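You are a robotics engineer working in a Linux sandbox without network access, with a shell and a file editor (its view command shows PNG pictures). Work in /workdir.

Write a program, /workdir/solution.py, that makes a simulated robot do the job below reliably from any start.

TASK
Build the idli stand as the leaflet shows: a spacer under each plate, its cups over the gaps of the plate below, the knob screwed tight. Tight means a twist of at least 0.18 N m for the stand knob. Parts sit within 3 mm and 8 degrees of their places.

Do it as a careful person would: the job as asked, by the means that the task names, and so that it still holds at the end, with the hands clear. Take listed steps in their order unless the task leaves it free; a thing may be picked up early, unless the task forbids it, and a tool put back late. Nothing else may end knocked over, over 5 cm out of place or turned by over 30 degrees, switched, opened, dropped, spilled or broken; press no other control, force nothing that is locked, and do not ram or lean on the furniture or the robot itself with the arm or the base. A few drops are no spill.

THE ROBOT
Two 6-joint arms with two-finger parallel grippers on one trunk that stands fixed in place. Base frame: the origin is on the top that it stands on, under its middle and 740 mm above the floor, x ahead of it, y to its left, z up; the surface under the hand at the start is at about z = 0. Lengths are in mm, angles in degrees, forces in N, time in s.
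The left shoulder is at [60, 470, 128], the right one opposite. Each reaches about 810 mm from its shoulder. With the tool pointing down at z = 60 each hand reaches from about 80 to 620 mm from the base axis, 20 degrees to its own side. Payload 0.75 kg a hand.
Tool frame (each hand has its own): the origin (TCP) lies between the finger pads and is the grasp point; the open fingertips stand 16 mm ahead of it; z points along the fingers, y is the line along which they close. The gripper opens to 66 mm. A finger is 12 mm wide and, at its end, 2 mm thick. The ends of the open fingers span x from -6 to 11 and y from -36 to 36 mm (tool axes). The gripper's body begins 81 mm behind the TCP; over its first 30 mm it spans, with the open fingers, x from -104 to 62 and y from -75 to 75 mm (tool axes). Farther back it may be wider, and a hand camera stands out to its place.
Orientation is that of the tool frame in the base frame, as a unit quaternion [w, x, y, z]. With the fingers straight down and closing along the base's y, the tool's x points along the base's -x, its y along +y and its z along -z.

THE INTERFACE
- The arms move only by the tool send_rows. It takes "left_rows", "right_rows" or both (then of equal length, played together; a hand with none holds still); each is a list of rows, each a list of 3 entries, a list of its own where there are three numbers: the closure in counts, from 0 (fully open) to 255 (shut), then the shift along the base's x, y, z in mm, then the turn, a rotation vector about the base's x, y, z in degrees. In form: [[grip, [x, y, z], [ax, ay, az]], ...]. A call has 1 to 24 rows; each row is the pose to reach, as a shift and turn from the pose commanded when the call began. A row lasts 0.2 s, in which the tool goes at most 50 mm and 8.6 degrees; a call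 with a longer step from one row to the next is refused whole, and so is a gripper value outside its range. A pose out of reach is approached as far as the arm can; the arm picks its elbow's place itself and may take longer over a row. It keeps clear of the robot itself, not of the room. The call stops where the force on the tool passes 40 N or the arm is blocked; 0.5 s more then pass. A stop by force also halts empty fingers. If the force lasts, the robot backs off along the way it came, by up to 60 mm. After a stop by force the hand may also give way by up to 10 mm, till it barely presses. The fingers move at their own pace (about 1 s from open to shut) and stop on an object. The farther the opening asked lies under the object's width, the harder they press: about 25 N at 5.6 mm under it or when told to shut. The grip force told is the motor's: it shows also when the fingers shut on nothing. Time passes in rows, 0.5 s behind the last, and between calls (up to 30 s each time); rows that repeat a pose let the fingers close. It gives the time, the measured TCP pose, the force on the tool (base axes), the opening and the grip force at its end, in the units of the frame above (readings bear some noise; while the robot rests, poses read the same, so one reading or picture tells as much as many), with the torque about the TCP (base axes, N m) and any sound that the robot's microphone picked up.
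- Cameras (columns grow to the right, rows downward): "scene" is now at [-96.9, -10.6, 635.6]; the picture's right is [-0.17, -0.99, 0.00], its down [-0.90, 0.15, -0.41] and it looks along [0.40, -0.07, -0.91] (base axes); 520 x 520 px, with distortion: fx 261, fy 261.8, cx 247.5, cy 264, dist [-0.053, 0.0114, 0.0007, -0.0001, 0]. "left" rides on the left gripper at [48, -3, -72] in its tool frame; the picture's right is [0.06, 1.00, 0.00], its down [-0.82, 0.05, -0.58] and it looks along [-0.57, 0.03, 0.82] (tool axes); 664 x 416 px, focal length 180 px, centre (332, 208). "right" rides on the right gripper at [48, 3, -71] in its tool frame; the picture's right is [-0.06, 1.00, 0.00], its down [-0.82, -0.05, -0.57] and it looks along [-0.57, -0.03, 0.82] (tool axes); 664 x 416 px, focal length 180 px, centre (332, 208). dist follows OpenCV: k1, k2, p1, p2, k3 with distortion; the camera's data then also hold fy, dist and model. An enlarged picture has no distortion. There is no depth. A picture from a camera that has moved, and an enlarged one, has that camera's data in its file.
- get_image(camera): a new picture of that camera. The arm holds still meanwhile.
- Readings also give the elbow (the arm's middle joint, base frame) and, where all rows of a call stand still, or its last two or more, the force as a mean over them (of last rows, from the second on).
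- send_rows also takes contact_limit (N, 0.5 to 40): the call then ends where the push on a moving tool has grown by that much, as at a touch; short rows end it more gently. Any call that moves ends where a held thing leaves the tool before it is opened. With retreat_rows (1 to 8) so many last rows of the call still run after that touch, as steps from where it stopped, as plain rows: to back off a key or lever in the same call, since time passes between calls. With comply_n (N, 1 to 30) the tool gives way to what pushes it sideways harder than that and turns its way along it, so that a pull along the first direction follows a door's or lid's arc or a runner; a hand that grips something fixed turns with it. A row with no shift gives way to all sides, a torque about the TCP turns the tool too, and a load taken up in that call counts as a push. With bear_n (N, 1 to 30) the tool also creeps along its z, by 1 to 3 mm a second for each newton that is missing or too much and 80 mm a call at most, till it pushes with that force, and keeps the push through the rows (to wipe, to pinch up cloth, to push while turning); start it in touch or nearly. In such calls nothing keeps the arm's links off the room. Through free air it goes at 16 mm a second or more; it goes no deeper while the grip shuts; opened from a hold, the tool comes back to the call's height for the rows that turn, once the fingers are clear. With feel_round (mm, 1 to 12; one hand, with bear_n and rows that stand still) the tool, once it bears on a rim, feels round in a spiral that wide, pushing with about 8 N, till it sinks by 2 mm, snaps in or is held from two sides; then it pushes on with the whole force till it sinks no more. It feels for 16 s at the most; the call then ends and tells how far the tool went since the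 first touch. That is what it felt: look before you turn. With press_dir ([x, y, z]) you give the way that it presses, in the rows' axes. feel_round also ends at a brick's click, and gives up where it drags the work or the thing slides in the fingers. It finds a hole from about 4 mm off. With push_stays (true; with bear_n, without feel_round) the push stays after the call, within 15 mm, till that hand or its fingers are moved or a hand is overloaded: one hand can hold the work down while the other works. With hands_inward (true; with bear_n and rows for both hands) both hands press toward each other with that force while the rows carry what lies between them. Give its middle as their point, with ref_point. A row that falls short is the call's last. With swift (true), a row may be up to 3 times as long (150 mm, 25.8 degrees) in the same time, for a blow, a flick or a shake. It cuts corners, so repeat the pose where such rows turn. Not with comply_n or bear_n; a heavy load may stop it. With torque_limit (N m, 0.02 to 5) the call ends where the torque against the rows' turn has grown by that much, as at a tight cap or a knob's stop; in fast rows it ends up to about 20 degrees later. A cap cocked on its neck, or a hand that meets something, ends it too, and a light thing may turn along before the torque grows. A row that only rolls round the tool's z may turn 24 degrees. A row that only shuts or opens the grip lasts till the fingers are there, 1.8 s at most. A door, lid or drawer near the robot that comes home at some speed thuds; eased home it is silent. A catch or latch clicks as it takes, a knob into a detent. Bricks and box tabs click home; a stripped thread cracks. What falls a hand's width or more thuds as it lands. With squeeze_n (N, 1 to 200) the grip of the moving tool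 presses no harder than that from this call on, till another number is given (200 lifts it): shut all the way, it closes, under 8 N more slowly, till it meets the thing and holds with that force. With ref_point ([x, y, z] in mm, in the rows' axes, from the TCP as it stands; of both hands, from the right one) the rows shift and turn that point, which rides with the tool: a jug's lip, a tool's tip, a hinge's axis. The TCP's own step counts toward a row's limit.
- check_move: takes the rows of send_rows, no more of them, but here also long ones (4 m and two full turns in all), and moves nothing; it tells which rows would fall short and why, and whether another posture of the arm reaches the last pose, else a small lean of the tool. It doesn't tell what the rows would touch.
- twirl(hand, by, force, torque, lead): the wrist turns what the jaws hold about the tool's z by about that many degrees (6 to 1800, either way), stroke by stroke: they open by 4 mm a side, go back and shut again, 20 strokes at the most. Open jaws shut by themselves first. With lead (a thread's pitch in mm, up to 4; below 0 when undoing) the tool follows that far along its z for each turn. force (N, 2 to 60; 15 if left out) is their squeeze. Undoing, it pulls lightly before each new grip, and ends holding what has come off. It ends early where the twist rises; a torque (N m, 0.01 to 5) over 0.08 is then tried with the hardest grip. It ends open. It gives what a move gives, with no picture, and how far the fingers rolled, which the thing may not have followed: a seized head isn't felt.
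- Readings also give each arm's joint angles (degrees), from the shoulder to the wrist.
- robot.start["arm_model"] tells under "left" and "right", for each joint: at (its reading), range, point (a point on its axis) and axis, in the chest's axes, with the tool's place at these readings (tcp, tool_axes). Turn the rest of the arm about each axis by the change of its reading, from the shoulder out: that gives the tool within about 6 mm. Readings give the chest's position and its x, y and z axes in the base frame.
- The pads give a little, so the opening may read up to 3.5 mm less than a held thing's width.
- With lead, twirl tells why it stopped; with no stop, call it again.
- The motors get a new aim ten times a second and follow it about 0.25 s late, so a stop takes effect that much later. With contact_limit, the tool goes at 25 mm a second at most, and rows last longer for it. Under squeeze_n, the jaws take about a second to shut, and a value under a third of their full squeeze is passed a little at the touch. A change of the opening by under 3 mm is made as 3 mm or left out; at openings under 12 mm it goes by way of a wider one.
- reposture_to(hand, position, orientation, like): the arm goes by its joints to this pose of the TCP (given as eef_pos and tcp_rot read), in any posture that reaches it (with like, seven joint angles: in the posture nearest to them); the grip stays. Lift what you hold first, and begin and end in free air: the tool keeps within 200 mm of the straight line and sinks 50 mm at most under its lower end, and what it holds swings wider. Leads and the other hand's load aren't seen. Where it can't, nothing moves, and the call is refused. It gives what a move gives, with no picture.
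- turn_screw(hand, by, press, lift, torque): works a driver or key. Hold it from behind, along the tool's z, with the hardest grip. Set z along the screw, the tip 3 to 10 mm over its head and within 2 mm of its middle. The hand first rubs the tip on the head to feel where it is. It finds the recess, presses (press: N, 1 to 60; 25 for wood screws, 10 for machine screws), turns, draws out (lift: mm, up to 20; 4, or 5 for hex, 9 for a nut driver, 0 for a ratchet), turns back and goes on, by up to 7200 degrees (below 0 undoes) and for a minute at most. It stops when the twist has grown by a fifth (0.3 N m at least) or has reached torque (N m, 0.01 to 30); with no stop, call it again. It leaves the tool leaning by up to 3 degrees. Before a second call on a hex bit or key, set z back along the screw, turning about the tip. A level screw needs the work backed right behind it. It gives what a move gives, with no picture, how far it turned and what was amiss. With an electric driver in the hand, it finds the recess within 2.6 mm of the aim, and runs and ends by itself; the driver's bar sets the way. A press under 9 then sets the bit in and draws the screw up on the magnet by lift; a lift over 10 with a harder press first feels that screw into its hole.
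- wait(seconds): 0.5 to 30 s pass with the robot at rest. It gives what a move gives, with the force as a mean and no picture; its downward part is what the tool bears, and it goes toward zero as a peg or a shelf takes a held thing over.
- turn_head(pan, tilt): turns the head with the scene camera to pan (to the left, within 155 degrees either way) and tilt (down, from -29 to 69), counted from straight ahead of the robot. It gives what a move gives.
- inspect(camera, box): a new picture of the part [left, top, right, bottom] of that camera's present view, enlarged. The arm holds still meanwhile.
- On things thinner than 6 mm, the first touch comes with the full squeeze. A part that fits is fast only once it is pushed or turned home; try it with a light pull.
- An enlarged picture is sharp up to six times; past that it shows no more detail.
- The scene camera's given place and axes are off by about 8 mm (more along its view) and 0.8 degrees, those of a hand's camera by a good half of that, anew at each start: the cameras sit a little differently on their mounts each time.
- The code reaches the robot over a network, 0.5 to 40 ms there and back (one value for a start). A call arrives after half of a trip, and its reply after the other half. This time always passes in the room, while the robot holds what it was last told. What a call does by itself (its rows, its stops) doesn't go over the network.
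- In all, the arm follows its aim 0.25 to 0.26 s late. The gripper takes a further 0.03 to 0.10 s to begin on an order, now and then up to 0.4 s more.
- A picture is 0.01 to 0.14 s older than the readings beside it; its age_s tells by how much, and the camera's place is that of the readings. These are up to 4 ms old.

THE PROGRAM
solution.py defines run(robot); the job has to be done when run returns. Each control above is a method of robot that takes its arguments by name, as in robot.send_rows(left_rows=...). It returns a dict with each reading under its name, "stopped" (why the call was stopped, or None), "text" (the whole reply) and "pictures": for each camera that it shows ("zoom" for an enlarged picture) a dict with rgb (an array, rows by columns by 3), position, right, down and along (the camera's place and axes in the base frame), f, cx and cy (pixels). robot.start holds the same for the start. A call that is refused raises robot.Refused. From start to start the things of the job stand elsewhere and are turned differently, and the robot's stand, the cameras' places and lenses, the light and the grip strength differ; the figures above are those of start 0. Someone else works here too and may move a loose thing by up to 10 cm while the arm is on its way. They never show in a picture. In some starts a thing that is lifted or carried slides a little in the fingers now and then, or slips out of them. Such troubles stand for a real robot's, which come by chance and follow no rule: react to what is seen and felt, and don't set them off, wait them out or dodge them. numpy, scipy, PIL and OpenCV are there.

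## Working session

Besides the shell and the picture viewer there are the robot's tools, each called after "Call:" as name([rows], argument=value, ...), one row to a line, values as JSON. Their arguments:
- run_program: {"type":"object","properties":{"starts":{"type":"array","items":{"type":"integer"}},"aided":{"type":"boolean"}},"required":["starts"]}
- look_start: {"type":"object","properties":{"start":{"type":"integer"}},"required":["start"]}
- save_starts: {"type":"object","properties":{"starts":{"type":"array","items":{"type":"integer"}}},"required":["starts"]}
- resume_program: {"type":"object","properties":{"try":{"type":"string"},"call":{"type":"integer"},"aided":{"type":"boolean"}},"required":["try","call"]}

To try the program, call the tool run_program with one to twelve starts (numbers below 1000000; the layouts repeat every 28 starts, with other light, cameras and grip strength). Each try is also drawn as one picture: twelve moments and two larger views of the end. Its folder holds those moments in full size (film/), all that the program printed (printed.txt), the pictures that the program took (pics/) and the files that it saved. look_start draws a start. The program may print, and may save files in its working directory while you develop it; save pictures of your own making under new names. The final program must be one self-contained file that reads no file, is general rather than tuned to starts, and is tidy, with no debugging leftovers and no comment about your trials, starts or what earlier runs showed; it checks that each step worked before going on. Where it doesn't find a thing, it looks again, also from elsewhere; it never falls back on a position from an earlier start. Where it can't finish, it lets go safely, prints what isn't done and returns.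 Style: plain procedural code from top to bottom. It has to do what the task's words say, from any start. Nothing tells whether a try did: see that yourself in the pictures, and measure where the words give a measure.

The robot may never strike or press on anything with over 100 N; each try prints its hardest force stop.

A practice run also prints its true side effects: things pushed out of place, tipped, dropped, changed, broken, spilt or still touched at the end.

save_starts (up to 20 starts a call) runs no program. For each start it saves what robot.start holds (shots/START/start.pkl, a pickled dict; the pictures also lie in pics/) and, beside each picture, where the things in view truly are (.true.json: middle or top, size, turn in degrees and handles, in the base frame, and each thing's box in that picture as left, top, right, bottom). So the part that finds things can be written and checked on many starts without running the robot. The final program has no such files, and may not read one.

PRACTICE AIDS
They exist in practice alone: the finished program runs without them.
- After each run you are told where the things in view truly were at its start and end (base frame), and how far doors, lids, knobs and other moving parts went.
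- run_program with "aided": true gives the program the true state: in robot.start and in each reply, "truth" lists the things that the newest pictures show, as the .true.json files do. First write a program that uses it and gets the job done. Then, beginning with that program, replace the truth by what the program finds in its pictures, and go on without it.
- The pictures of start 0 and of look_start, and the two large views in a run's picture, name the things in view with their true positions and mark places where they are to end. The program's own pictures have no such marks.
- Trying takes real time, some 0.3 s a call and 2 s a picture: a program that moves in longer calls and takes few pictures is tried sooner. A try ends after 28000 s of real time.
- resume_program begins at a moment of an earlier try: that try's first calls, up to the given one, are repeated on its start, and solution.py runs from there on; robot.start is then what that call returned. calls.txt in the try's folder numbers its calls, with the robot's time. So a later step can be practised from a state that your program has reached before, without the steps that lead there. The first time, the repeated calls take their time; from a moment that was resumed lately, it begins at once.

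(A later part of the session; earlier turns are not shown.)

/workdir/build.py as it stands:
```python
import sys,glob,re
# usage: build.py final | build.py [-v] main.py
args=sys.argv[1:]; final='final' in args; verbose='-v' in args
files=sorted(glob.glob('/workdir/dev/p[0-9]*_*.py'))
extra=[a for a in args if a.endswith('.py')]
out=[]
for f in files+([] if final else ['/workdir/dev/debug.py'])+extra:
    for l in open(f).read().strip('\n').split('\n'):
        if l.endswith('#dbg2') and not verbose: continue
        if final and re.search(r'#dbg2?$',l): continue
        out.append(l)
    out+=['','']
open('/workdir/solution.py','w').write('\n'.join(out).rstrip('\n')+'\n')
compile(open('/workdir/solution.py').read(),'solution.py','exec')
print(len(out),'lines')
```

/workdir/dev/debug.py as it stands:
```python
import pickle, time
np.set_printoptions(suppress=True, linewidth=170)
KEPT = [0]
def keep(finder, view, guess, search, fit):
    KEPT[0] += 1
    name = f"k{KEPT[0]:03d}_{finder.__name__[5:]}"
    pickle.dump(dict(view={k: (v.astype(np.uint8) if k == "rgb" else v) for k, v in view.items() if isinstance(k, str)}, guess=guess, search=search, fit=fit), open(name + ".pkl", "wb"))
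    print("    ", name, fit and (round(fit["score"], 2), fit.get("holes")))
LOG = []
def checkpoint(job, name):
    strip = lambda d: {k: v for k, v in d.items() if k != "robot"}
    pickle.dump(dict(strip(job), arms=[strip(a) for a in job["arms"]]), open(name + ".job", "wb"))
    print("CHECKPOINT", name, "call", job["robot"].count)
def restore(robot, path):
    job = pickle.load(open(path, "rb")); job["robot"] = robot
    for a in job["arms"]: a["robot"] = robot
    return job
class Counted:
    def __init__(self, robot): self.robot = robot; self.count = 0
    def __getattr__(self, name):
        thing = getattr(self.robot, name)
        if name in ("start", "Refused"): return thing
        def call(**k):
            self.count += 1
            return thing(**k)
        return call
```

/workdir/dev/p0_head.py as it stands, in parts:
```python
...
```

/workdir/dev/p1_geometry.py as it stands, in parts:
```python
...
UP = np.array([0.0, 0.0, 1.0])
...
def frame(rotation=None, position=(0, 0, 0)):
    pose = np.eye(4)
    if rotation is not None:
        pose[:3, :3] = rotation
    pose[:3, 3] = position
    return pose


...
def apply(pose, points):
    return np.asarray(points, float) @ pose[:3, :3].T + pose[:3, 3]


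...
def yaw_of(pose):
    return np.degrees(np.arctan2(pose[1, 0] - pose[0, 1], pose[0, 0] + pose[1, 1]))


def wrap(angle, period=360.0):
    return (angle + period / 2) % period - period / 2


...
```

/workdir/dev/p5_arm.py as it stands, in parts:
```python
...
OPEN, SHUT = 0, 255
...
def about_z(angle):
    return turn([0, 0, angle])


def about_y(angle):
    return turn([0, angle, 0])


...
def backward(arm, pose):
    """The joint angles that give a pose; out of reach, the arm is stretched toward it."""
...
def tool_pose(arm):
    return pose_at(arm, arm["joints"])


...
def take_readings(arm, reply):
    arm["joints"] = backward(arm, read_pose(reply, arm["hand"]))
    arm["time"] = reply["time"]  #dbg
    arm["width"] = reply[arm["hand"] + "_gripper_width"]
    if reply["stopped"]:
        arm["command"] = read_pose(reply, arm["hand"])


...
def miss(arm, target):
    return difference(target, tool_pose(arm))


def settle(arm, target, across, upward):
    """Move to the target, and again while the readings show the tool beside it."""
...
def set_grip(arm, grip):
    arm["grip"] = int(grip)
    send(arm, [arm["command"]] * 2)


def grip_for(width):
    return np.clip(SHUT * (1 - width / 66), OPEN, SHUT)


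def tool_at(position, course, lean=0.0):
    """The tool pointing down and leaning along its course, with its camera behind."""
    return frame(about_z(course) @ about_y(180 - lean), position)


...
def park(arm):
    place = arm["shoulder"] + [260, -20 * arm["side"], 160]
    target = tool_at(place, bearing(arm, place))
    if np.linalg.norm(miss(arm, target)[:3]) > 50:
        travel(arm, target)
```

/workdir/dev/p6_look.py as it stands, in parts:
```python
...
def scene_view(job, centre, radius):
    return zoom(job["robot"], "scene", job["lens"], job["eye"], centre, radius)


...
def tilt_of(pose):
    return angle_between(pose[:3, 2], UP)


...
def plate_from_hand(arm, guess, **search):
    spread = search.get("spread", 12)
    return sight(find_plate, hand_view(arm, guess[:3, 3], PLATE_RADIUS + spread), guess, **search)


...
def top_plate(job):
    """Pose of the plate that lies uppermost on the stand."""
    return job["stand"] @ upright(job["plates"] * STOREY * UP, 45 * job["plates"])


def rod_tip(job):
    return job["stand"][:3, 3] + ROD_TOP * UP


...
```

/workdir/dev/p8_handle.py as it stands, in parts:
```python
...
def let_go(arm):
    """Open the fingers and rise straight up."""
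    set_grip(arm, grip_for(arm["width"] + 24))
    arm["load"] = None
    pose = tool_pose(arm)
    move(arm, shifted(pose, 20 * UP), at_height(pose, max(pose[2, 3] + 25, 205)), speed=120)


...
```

View /tmp/g.png

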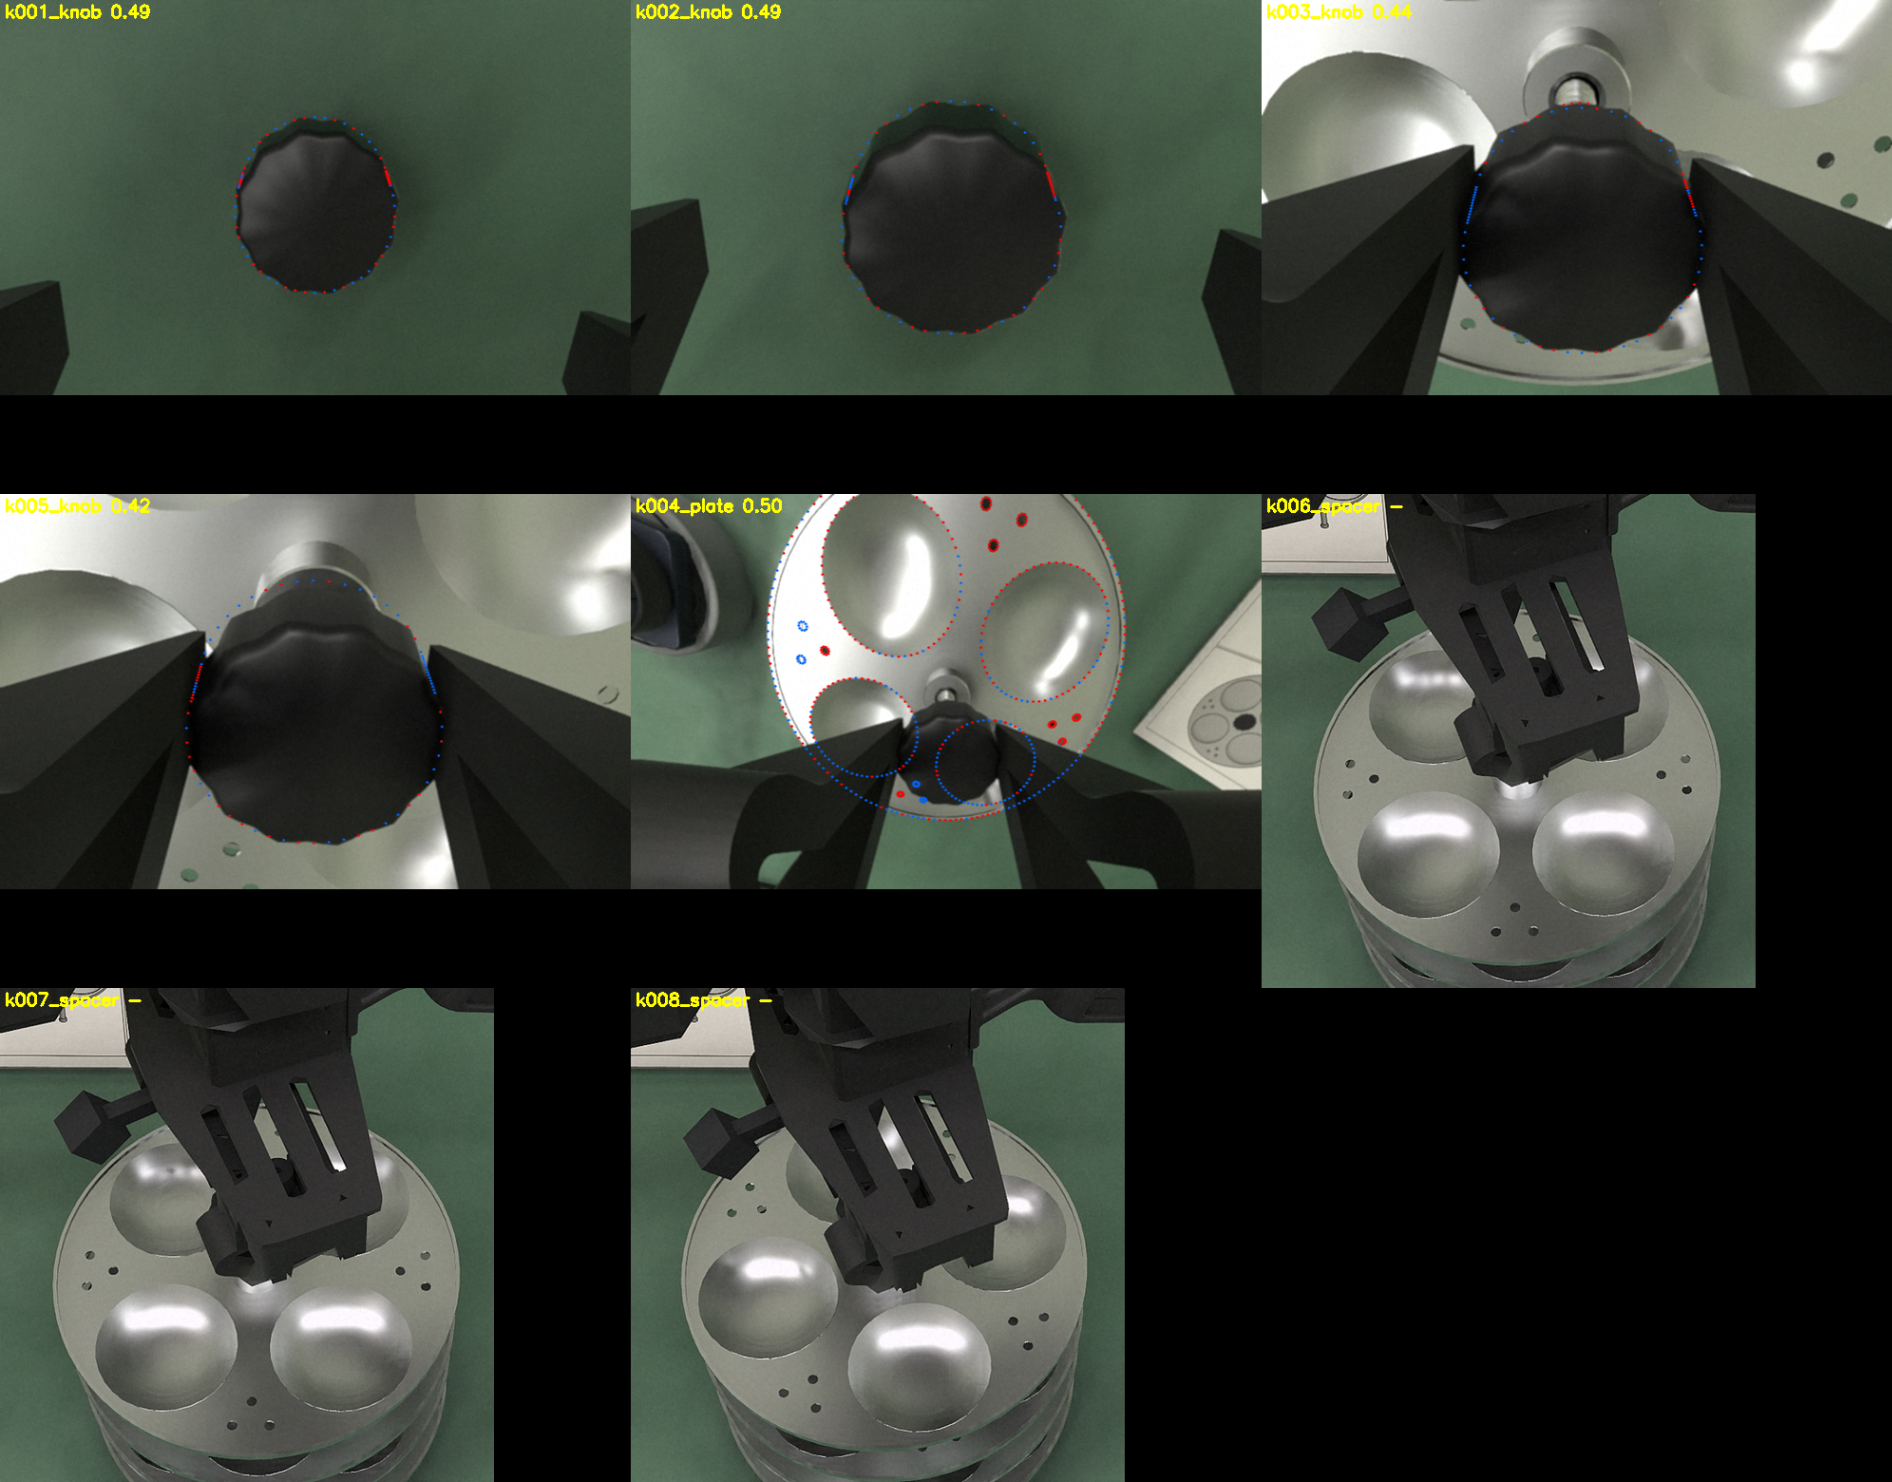

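```bash
cd /workdir; cat > dev/x2.py <<'E'
def roll(arm, angle, **options):
    count = int(np.ceil(abs(angle) / 22))
    start = arm["command"]
    rows = [[arm["grip"], [0, 0, 0], (start[:3, 2] * angle * min(k, count) / count).tolist()] for k in range(1, count + 3)]
    reply = arm["robot"].send_rows(**{arm["hand"] + "_rows": rows}, **options)
    arm["command"] = start @ frame(about_z(angle))
    take_readings(arm, reply)
    return reply

def run(robot):
    robot = Counted(robot)
    job = restore(robot, "/workdir/runs/012_start12/knob.job")
    arm = job["arms"][0]; h = "left"
    axis = tool_pose(arm)[:3, 3].copy()
    for k in range(11):
        a = 130 - arm["joints"][5]
        r = roll(arm, a, torque_limit=0.3)
        print(k, "turn", round(a), "->", arm["joints"][5].round(1), "lead", (backward(arm, arm["command"]) - arm["joints"]).round(2), r[h + "_moment"], r[h + "_force"], (tool_pose(arm)[:3, 3] - axis).round(1), r["stopped"], r["time"], r.get("sound"))
        set_grip(arm, grip_for(46))
        roll(arm, -130 - arm["joints"][5])
        fit = plate_from_hand(arm, top_plate(job), spread=8, yaw_spread=44, depth=0.03)
        if fit:
            tip = apply(fit["place"], (ROD_TOP - 3 * STOREY) * UP)
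            print("    stand", (tip - rod_tip(job)).round(1), wrap(yaw_of(fit["place"]) - yaw_of(top_plate(job)), 90).round(1), round(tilt_of(fit["place"]), 2), fit["holes"], "tcp-axis", (tool_pose(arm)[:3, 3] - tip).round(1), [(t["centre"], t["yaw"]) for t in robot.robot.last.get("truth", []) if "knob" in t["name"]] if hasattr(robot.robot, "last") else robot.truth)
        target = tool_at(np.r_[tip[:2], max(axis[2] - 0.9 * (k + 1), tip[2] + 20)], yaw_of(tool_pose(arm) @ frame(about_y(180))))
        settle(arm, target, 1.0, 1.5)
        set_grip(arm, SHUT)
        print("    grip", arm["width"], miss(arm, target).round(1))
        if r["stopped"]: checkpoint(job, f"stop{k}")
    let_go(arm); park(arm)
    keep(find_spacer, scene_view(job, tip, 30), np.eye(4), {}, None)
E
python3 - <<'E'
s=open('/workdir/dev/debug.py').read()
s=s.replace("""            return thing(**k)
""","""            reply = thing(**k)
            if reply.get("truth"): self.truth = [(t["centre"], t["yaw"]) for t in reply["truth"] if "knob" in t["name"]]
            return reply
""").replace("self.count = 0","self.count = 0; self.truth = None")
open('/workdir/dev/debug.py','w').write(s)
E
python3 build.py dev/x2.py
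```

```text
1294 lines
```

Call:
resume_program(try="012_start12", call=216, aided=true)

```text
start 12: the program crashed; ended at 265 s after 4 calls; force stops 0; side effects: none; picture: runs/013_start12/film.png
truly, at the start (base frame, mm): idli stand base middle [206.0, 31.0, 79.0], turned -86.0 degrees; spacer middle [358.0, 101.0, 8.0], turned -10.0 degrees; idli plate middle [61.0, 258.0, 13.0], turned 80.0 degrees; spacer middle [377.0, 179.0, 8.0], turned 42.0 degrees; idli plate middle [110.0, -276.0, 13.0], turned -101.0 degrees; spacer middle [318.0, 263.0, 8.0], turned 117.0 degrees; idli plate middle [429.0, -153.0, 13.0], turned -115.0 degrees; stand knob middle [234.0, 238.0, 17.0], turned -37.0 degrees; leaflet middle [513.0, 237.0, 133.0], turned -91.0 degrees
truly, at the end (base frame, mm): idli stand base middle [207.0, 33.0, 79.0], turned -94.0 degrees; idli plate middle [208.0, 33.0, 65.0], turned 41.0 degrees; idli plate middle [207.0, 33.0, 133.0], turned -139.0 degrees; idli plate middle [208.0, 33.0, 99.0], turned -94.0 degrees; stand knob middle [207.0, 33.0, 169.0], turned 176.0 degrees; leaflet middle [513.0, 237.0, 133.0], turned -91.0 degrees
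0 turn 128 -> 129.6 lead [-0.11 -1.07 -0.4   0.06 -0.04  0.42] [-0.14, 0.1, 0.07] [0.4, -0.9, 0.6] [ 0.5  0.9 -0.4] None 261.1 None
     k001_plate (0.52, 8)
Traceback (most recent call last):
  File "solution.py", line 1285, in run
    print("    stand", (tip - rod_tip(job)).round(1), wrap(yaw_of(fit["place"]) - yaw_of(top_plate(job)), 90).round(1), round(tilt_of(fit["place"]), 2), fit["holes"], "tcp-axis", (tool_pose(arm)[:3, 3] - tip).round(1), [(t["centre"], t["yaw"]) for t in robot.robot.last.get("truth", []) if "knob" in t["name"]] if hasattr(robot.robot, "last") else robot.truth)
                                                                                                                                                                                                                                                             ^^^^^^^^^^^^^^^^^^^^
AttributeError: 'function' object has no attribute 'get'
```

```bash
cd /workdir; grep -v "^     k0" runs/013_start12/printed.txt
```

```text
0 turn 128 -> 129.6 lead [-0.11 -1.07 -0.4   0.06 -0.04  0.42] [-0.14, 0.1, 0.07] [0.4, -0.9, 0.6] [ 0.5  0.9 -0.4] None 261.1 None
Traceback (most recent call last):
  File "solution.py", line 1285, in run
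    print("    stand", (tip - rod_tip(job)).round(1), wrap(yaw_of(fit["place"]) - yaw_of(top_plate(job)), 90).round(1), round(tilt_of(fit["place"]), 2), fit["holes"], "tcp-axis", (tool_pose(arm)[:3, 3] - tip).round(1), [(t["centre"], t["yaw"]) for t in robot.robot.last.get("truth", []) if "knob" in t["name"]] if hasattr(robot.robot, "last") else robot.truth)
                                                                                                                                                                                                                                                             ^^^^^^^^^^^^^^^^^^^^
AttributeError: 'function' object has no attribute 'get'
```

```bash
cd /workdir && ls && wc -l dev/*.py && cat dev/p0_head.py dev/p1_geometry.py dev/p2_edges.py
```

```text
build.py
dev
mont.py
pics
runs
shots
show.py
solution.py
start0
   46 dev/base.py
   29 dev/cal.py
   31 dev/cal2.py
   28 dev/debug.py
   72 dev/geom.py
   17 dev/lib.py
   28 dev/p0_head.py
   80 dev/p1_geometry.py
  198 dev/p2_edges.py
  120 dev/p3_things.py
   93 dev/p4_map.py
  200 dev/p5_arm.py
  192 dev/p6_look.py
  106 dev/p7_plan.py
  184 dev/p8_handle.py
   33 dev/p9_job.py
   22 dev/rect.py
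   22 dev/x1.py
   31 dev/x2.py
 1532 total
"""Build the idli stand: spacer and plate three times over, then the knob, screwed tight.

Lengths are in mm, angles in degrees, poses are 4 x 4 matrices.
"""

import cv2
import numpy as np
from scipy.optimize import least_squares
from scipy.spatial.transform import Rotation


# The parts. A plate's origin is the middle of its flat upper face.
PLATE_RADIUS = 86.0
PLATE_REST = 12.0           # upper face of a plate that lies on the table
BASE_REST = 30.0            # upper face of the base's own plate
HUB_RADIUS, HUB_TOP, HUB_BOTTOM = 11.0, 14.0, -4.0
ROD_TOP = 129.0             # over the base's plate
STOREY = 34.0               # from one plate of the stand to the next
SPACER_RADIUS, SPACER_HEIGHT = 9.0, 16.0
KNOB_RADIUS, KNOB_HEIGHT, KNOB_NECK_RADIUS, KNOB_NECK = 15.6, 33.0, 10.0, 19.0

LEAFLET_HEIGHT, LEAFLET_LEAN = 265.0, 24.0
CARRY_HEIGHT = 185.0        # of a carried part's origin, clear of the rod

# The corners of a fingertip in the tool frame.
TIP_NEAR, TIP_FAR, TIP_AHEAD = 8.6, -1.7, 16.0


# ---------------------------------------------------------------- geometry

UP = np.array([0.0, 0.0, 1.0])


def turn(vector):
    """Rotation matrix of a rotation vector in degrees."""
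    return cv2.Rodrigues(np.radians(np.asarray(vector, float)))[0]


def turn_vector(matrix):
    return Rotation.from_matrix(matrix).as_rotvec(degrees=True)


def frame(rotation=None, position=(0, 0, 0)):
    pose = np.eye(4)
    if rotation is not None:
        pose[:3, :3] = rotation
    pose[:3, 3] = position
    return pose


def inverse(pose):
    return frame(pose[:3, :3].T, -pose[:3, :3].T @ pose[:3, 3])


def apply(pose, points):
    return np.asarray(points, float) @ pose[:3, :3].T + pose[:3, 3]


def shifted(pose, shift):
    return frame(pose[:3, :3], pose[:3, 3] + shift)


def nudged(pose, step):
    """The pose shifted by step[:3] and turned about its own origin by step[3:]."""
    return frame(turn(step[3:]) @ pose[:3, :3], pose[:3, 3] + step[:3])


def difference(pose, start):
    """The step that nudges start into pose."""
    return np.r_[pose[:3, 3] - start[:3, 3], turn_vector(pose[:3, :3] @ start[:3, :3].T)]


def upright(position, yaw=0.0):
    return frame(turn([0, 0, yaw]), position)


def yaw_of(pose):
    return np.degrees(np.arctan2(pose[1, 0] - pose[0, 1], pose[0, 0] + pose[1, 1]))


def wrap(angle, period=360.0):
    return (angle + period / 2) % period - period / 2


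def unit(vector):
    return vector / np.linalg.norm(vector, axis=-1, keepdims=True)


def heading(angle):
    return np.array([np.cos(np.radians(angle)), np.sin(np.radians(angle)), 0.0])


def align(a, b):
    """The smallest rotation that takes direction a to direction b."""
    axis = np.cross(a, b)
    size = np.linalg.norm(axis)
    return turn(axis / max(size, 1e-12) * np.degrees(np.arctan2(size, np.dot(a, b))))


def angle_between(a, b):
    return np.degrees(np.arctan2(np.linalg.norm(np.cross(a, b)), np.dot(a, b)))


def distance(a, b):
    """Distance of two points as seen from above."""
    return float(np.hypot(a[0] - b[0], a[1] - b[1]))


# ---------------------------------------------------------------- pictures and edge models

def make_view(picture):
    """A picture with its lens and with the camera's pose as the robot tells it."""
    axes = np.array([picture["right"], picture["down"], picture["along"]], float).T
    u, _, vt = np.linalg.svd(axes)
    rgb = np.asarray(picture["rgb"], np.float32)
    return {"rgb": rgb, "f": float(picture["f"]),
            "centre": np.array([picture["cx"], picture["cy"]]) - 0.5,
            "told": frame(u @ vt, picture["position"])}


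def project(view, points):
    """Pixels of points that are given in the camera's frame."""
    points = np.asarray(points, float)
    return view["centre"] + view["f"] * points[..., :2] / np.maximum(points[..., 2:], 1e-3)


def ray(view, pixels):
    flat = (np.asarray(pixels, float) - view["centre"]) / view["f"]
    return np.concatenate([flat, np.ones_like(flat[..., :1])], -1)


def inside(view, pixels, margin=2):
    height, width = view["rgb"].shape[:2]
    return np.all((pixels >= margin) & (pixels <= np.array([width, height]) - 1 - margin), -1)


def sample(image, pixels):
    pixels = np.asarray(pixels, np.float32)
    return cv2.remap(image, pixels[..., 0], pixels[..., 1], cv2.INTER_LINEAR,
                     borderMode=cv2.BORDER_REPLICATE)


def slopes(view, blur):
    """Colour gradients of the picture along its columns and rows."""
    key = ("slopes", round(blur, 1))
    if key not in view:
        soft = cv2.GaussianBlur(view["rgb"], (0, 0), key[1])
        view[key] = [cv2.Scharr(soft, cv2.CV_32F, *axis) / 100 for axis in ((1, 0), (0, 1))]
    return view[key]


def circle(centre, radius, count, weight=1.0, hole=0):
    """Edge points of a level circle: rows of place, tangent, weight and hole number.

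    A hole is dark inside, and as glare changes its apparent size only its middle counts.
    The number -1 marks the outline of something dark.
    """
    angles = (np.arange(count) + 0.5) * 2 * np.pi / count
    out = np.stack([np.cos(angles), np.sin(angles), 0 * angles], 1)
    return np.c_[centre + radius * out, np.cross(UP, out),
                 np.full(count, weight), np.full(count, hole)]


def edge_normals(view, pose, edges):
    points = apply(pose, edges[:, :3])
    pixels = project(view, points)
    along = unit(project(view, points + 0.01 * edges[:, 3:6] @ pose[:3, :3].T) - pixels + 1e-12)
    return pixels, np.stack([-along[:, 1], along[:, 0]], 1), points[:, 2] > 5


def find_edges(view, pose, edges, reach):
    """For each model point the picture's edge within reach (pixels) along its normal."""
    pixels, normals, ahead = edge_normals(view, pose, edges)
    steps = np.linspace(-reach, reach, 25)
    spots = pixels[:, None] + steps[None, :, None] * normals[:, None]
    gx, gy = (sample(image, spots) for image in slopes(view, float(np.clip(reach / 5, 0.6, 2.5))))
    across = gx * normals[:, None, :1] + gy * normals[:, None, 1:]
    aside = gy * normals[:, None, :1] - gx * normals[:, None, 1:]
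    strength = np.linalg.norm(across, axis=2)
    good = (strength > 1.5 * np.linalg.norm(aside, axis=2)) & (strength > 0.35)
    good &= (edges[:, 7:8] == 0) | (across.sum(2) > 0)
    good[:, 1:-1] &= (strength[:, 1:-1] >= strength[:, :-2]) & (strength[:, 1:-1] > strength[:, 2:])
    good[:, [0, -1]] = False
    merit = good * np.sqrt(strength) * (1 - 0.7 * (steps / reach) ** 2)
    best = np.clip(merit.argmax(1), 1, len(steps) - 2)
    rows = np.arange(len(best))
    low, mid, high = (strength[rows, best + k] for k in (-1, 0, 1))
    offset = steps[best] + (steps[1] - steps[0]) * (high - low) / (2 * (2 * mid - low - high) + 1e-9)
    seen = ahead & inside(view, pixels)
    found = seen & (merit.max(1) > 0)
    hole = np.maximum(edges[:, 7], 0).astype(int)
    count = np.bincount(hole, found)
    offset -= (hole > 0) * (np.bincount(hole, offset * found) / np.maximum(count, 1))[hole]
    found &= (hole == 0) | (count >= 0.8 * np.bincount(hole))[hole]
    return pixels + (offset * found)[:, None] * normals, normals, found, np.minimum(mid / 2, 1), seen


def fit_edges(view, pose, model, reaches, slack):
    """Refine an object's pose in the camera's frame so that its edges meet the picture's.

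    model is an array of edge points or a function of the pose that gives one, reaches are
    the search widths in mm, slack is how far (mm, degrees) the pose may stray from the guess.
    """
    guess = pose
    prior = 1 / np.repeat(np.asarray(slack, float), 3)
    for reach in reaches:
        edges = model(pose) if callable(model) else model
        scale = view["f"] / max(pose[2, 3], 30)
        reach = max(reach * scale, 1.3)
        targets, normals, found, clear, seen = find_edges(view, pose, edges, reach)
        width = max(reach / 4, 0.3)
        for _ in range(4):
            points = apply(pose, edges[:, :3])
            miss = ((targets - project(view, points)) * normals).sum(1)
            depth = np.maximum(points[:, 2:], 5)
            pull = np.c_[normals, -(normals * points[:, :2]).sum(1) / depth[:, 0]] * view["f"] / depth
            jacobian = np.c_[pull, np.radians(np.cross(points - pose[:3, 3], pull))]
            weight = found * clear * edges[:, 6] / (1 + (miss / width) ** 2) ** 2 / (2 * width) ** 2
            information = jacobian.T @ (jacobian * weight[:, None]) + np.diag(prior ** 2)
            pose = nudged(pose, np.linalg.solve(
                information, jacobian.T @ (weight * miss) - prior ** 2 * difference(pose, guess)))
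    hit = found * np.exp(-(miss / (1.5 * width)) ** 2)
    return {"pose": pose, "covariance": np.linalg.inv(information), "hit": hit, "seen": seen,
            "score": float((hit * edges[:, 6]).sum() / edges[:, 6].sum())}


def rectify(view, pose, half, step):
    """The picture as it lies on the plane z = 0 of pose, half mm to each side."""
    axis = np.arange(-round(half / step), round(half / step) + 1) * step
    x, y = np.meshgrid(axis, axis)
    points = apply(pose, np.stack([x, y, 0 * x], -1))
    pixels = project(view, points)
    blur = max(0.4 * step * view["f"] / max(pose[2, 3], 30), 0.3)
    image = sample(cv2.GaussianBlur(view["rgb"], (0, 0), blur), pixels)
    return image, inside(view, pixels, 1) & (points[..., 2] > 5)


def edge_field(image, valid, blur):
    """Edge directions (as doubled angles) with their strength levelled out."""
    tone = 40 * np.log(image + 25)
    gx, gy = (cv2.Scharr(tone, cv2.CV_32F, *axis) / 32 for axis in ((1, 0), (0, 1)))
    xx, yy, xy = (gx * gx).sum(2), (gy * gy).sum(2), (gx * gy).sum(2)
    gain = valid / (cv2.GaussianBlur(xx + yy, (0, 0), 1.2) + 3)
    field = np.stack([(xx - yy) * gain, 2 * xy * gain], -1).astype(np.float32)
    return cv2.GaussianBlur(field, (0, 0), blur)


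def search_edges(view, poses, edges, spread, step, yaws, sizes):
    """Coarse search round each of the poses; gives the best places, the best first."""
    radius = int(np.ceil(np.hypot(edges[:, 0], edges[:, 1]).max() * max(sizes) / step)) + 1
    stencils = []
    for yaw in yaws:
        points, along = (edges[:, k:k + 3] @ turn([0, 0, yaw]).T for k in (0, 3))
        marks = np.stack([along[:, 1] ** 2 - along[:, 0] ** 2, -2 * along[:, 0] * along[:, 1]], 1)
        for size in sizes:
            stencil = np.zeros((2 * radius + 1, 2 * radius + 1, 2), np.float32)
            cells = np.round(points[:, :2] * size / step).astype(int) + radius
            np.add.at(stencil, (cells[:, 1], cells[:, 0]), marks * edges[:, 6:7] / edges[:, 6].sum())
            stencils.append((yaw, size, stencil))
    places = []
    for pose in poses:
        field = edge_field(*rectify(view, pose, radius * step + spread, step), 0.9)
        for yaw, size, stencil in stencils:
            scores = cv2.matchTemplate(field, stencil, cv2.TM_CCORR)
            _, score, _, cell = cv2.minMaxLoc(scores)
            offset = (np.array(cell) - (len(scores) - 1) / 2) * step
            place = pose @ upright([*offset, 0], yaw)
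            place[:3, 3] /= size
            places.append((score, place))
    return [place for _, place in sorted(places, key=lambda item: -item[0])]


# ---------------------------------------------------------------- plates

HOLES = [radius * heading(45 + 90 * k + side)
         for k in range(4) for radius, side in ((61, 0), (72, -6), (72, 6))]
HOLE_EDGES = np.vstack([circle(place, 1.8, 10, 1.5, k + 1) for k, place in enumerate(HOLES)])
CUP_EDGES = np.vstack([circle(51.03 * heading(90 * k), 29.3, 60, 0.6) for k in range(4)])
RIM_EDGES = circle(1.6 * UP, 86.1, 150, 0.4)
OUTLINE_EDGES = np.vstack([CUP_EDGES, RIM_EDGES])
PLATE_EDGES = np.vstack([HOLE_EDGES, OUTLINE_EDGES])


def refine_plate(view, pose):
    pose = fit_edges(view, pose, OUTLINE_EDGES, (4, 3, 2), (30, 8))["pose"]
    fit = fit_edges(view, pose, PLATE_EDGES, (2, 1.5, 1, 0.8, 0.8), (30, 8))
    fit["holes"] = int((fit["hit"][:len(HOLE_EDGES)].reshape(12, -1).mean(1) > 0.45).sum())
    return fit


def find_plate(view, guess, spread=12, yaw_spread=12, lean=0, depth=0.06):
    """A plate's pose in the camera's frame near guess, or None where none shows."""
    leans = [(0, 0)] + [lean * heading(angle)[:2] for angle in range(0, 360, 60) if lean]
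    poses = [guess @ frame(turn([x, y, 0])) for x, y in leans]
    yaws = np.arange(-round(yaw_spread / 4), round(yaw_spread / 4) + 1) * 4
    sizes = 1.03 ** np.arange(-round(depth / 0.03), round(depth / 0.03) + 1)
    best = None
    for place in search_edges(view, poses, PLATE_EDGES, spread, 2.0, yaws, sizes)[:6]:
        fit = refine_plate(view, place)
        if best is None or fit["score"] > best["score"]:
            best = fit
        if best["holes"] >= 8 and best["score"] > 0.45:
            break
    return best if best["holes"] >= 4 and best["score"] > 0.2 else None
```

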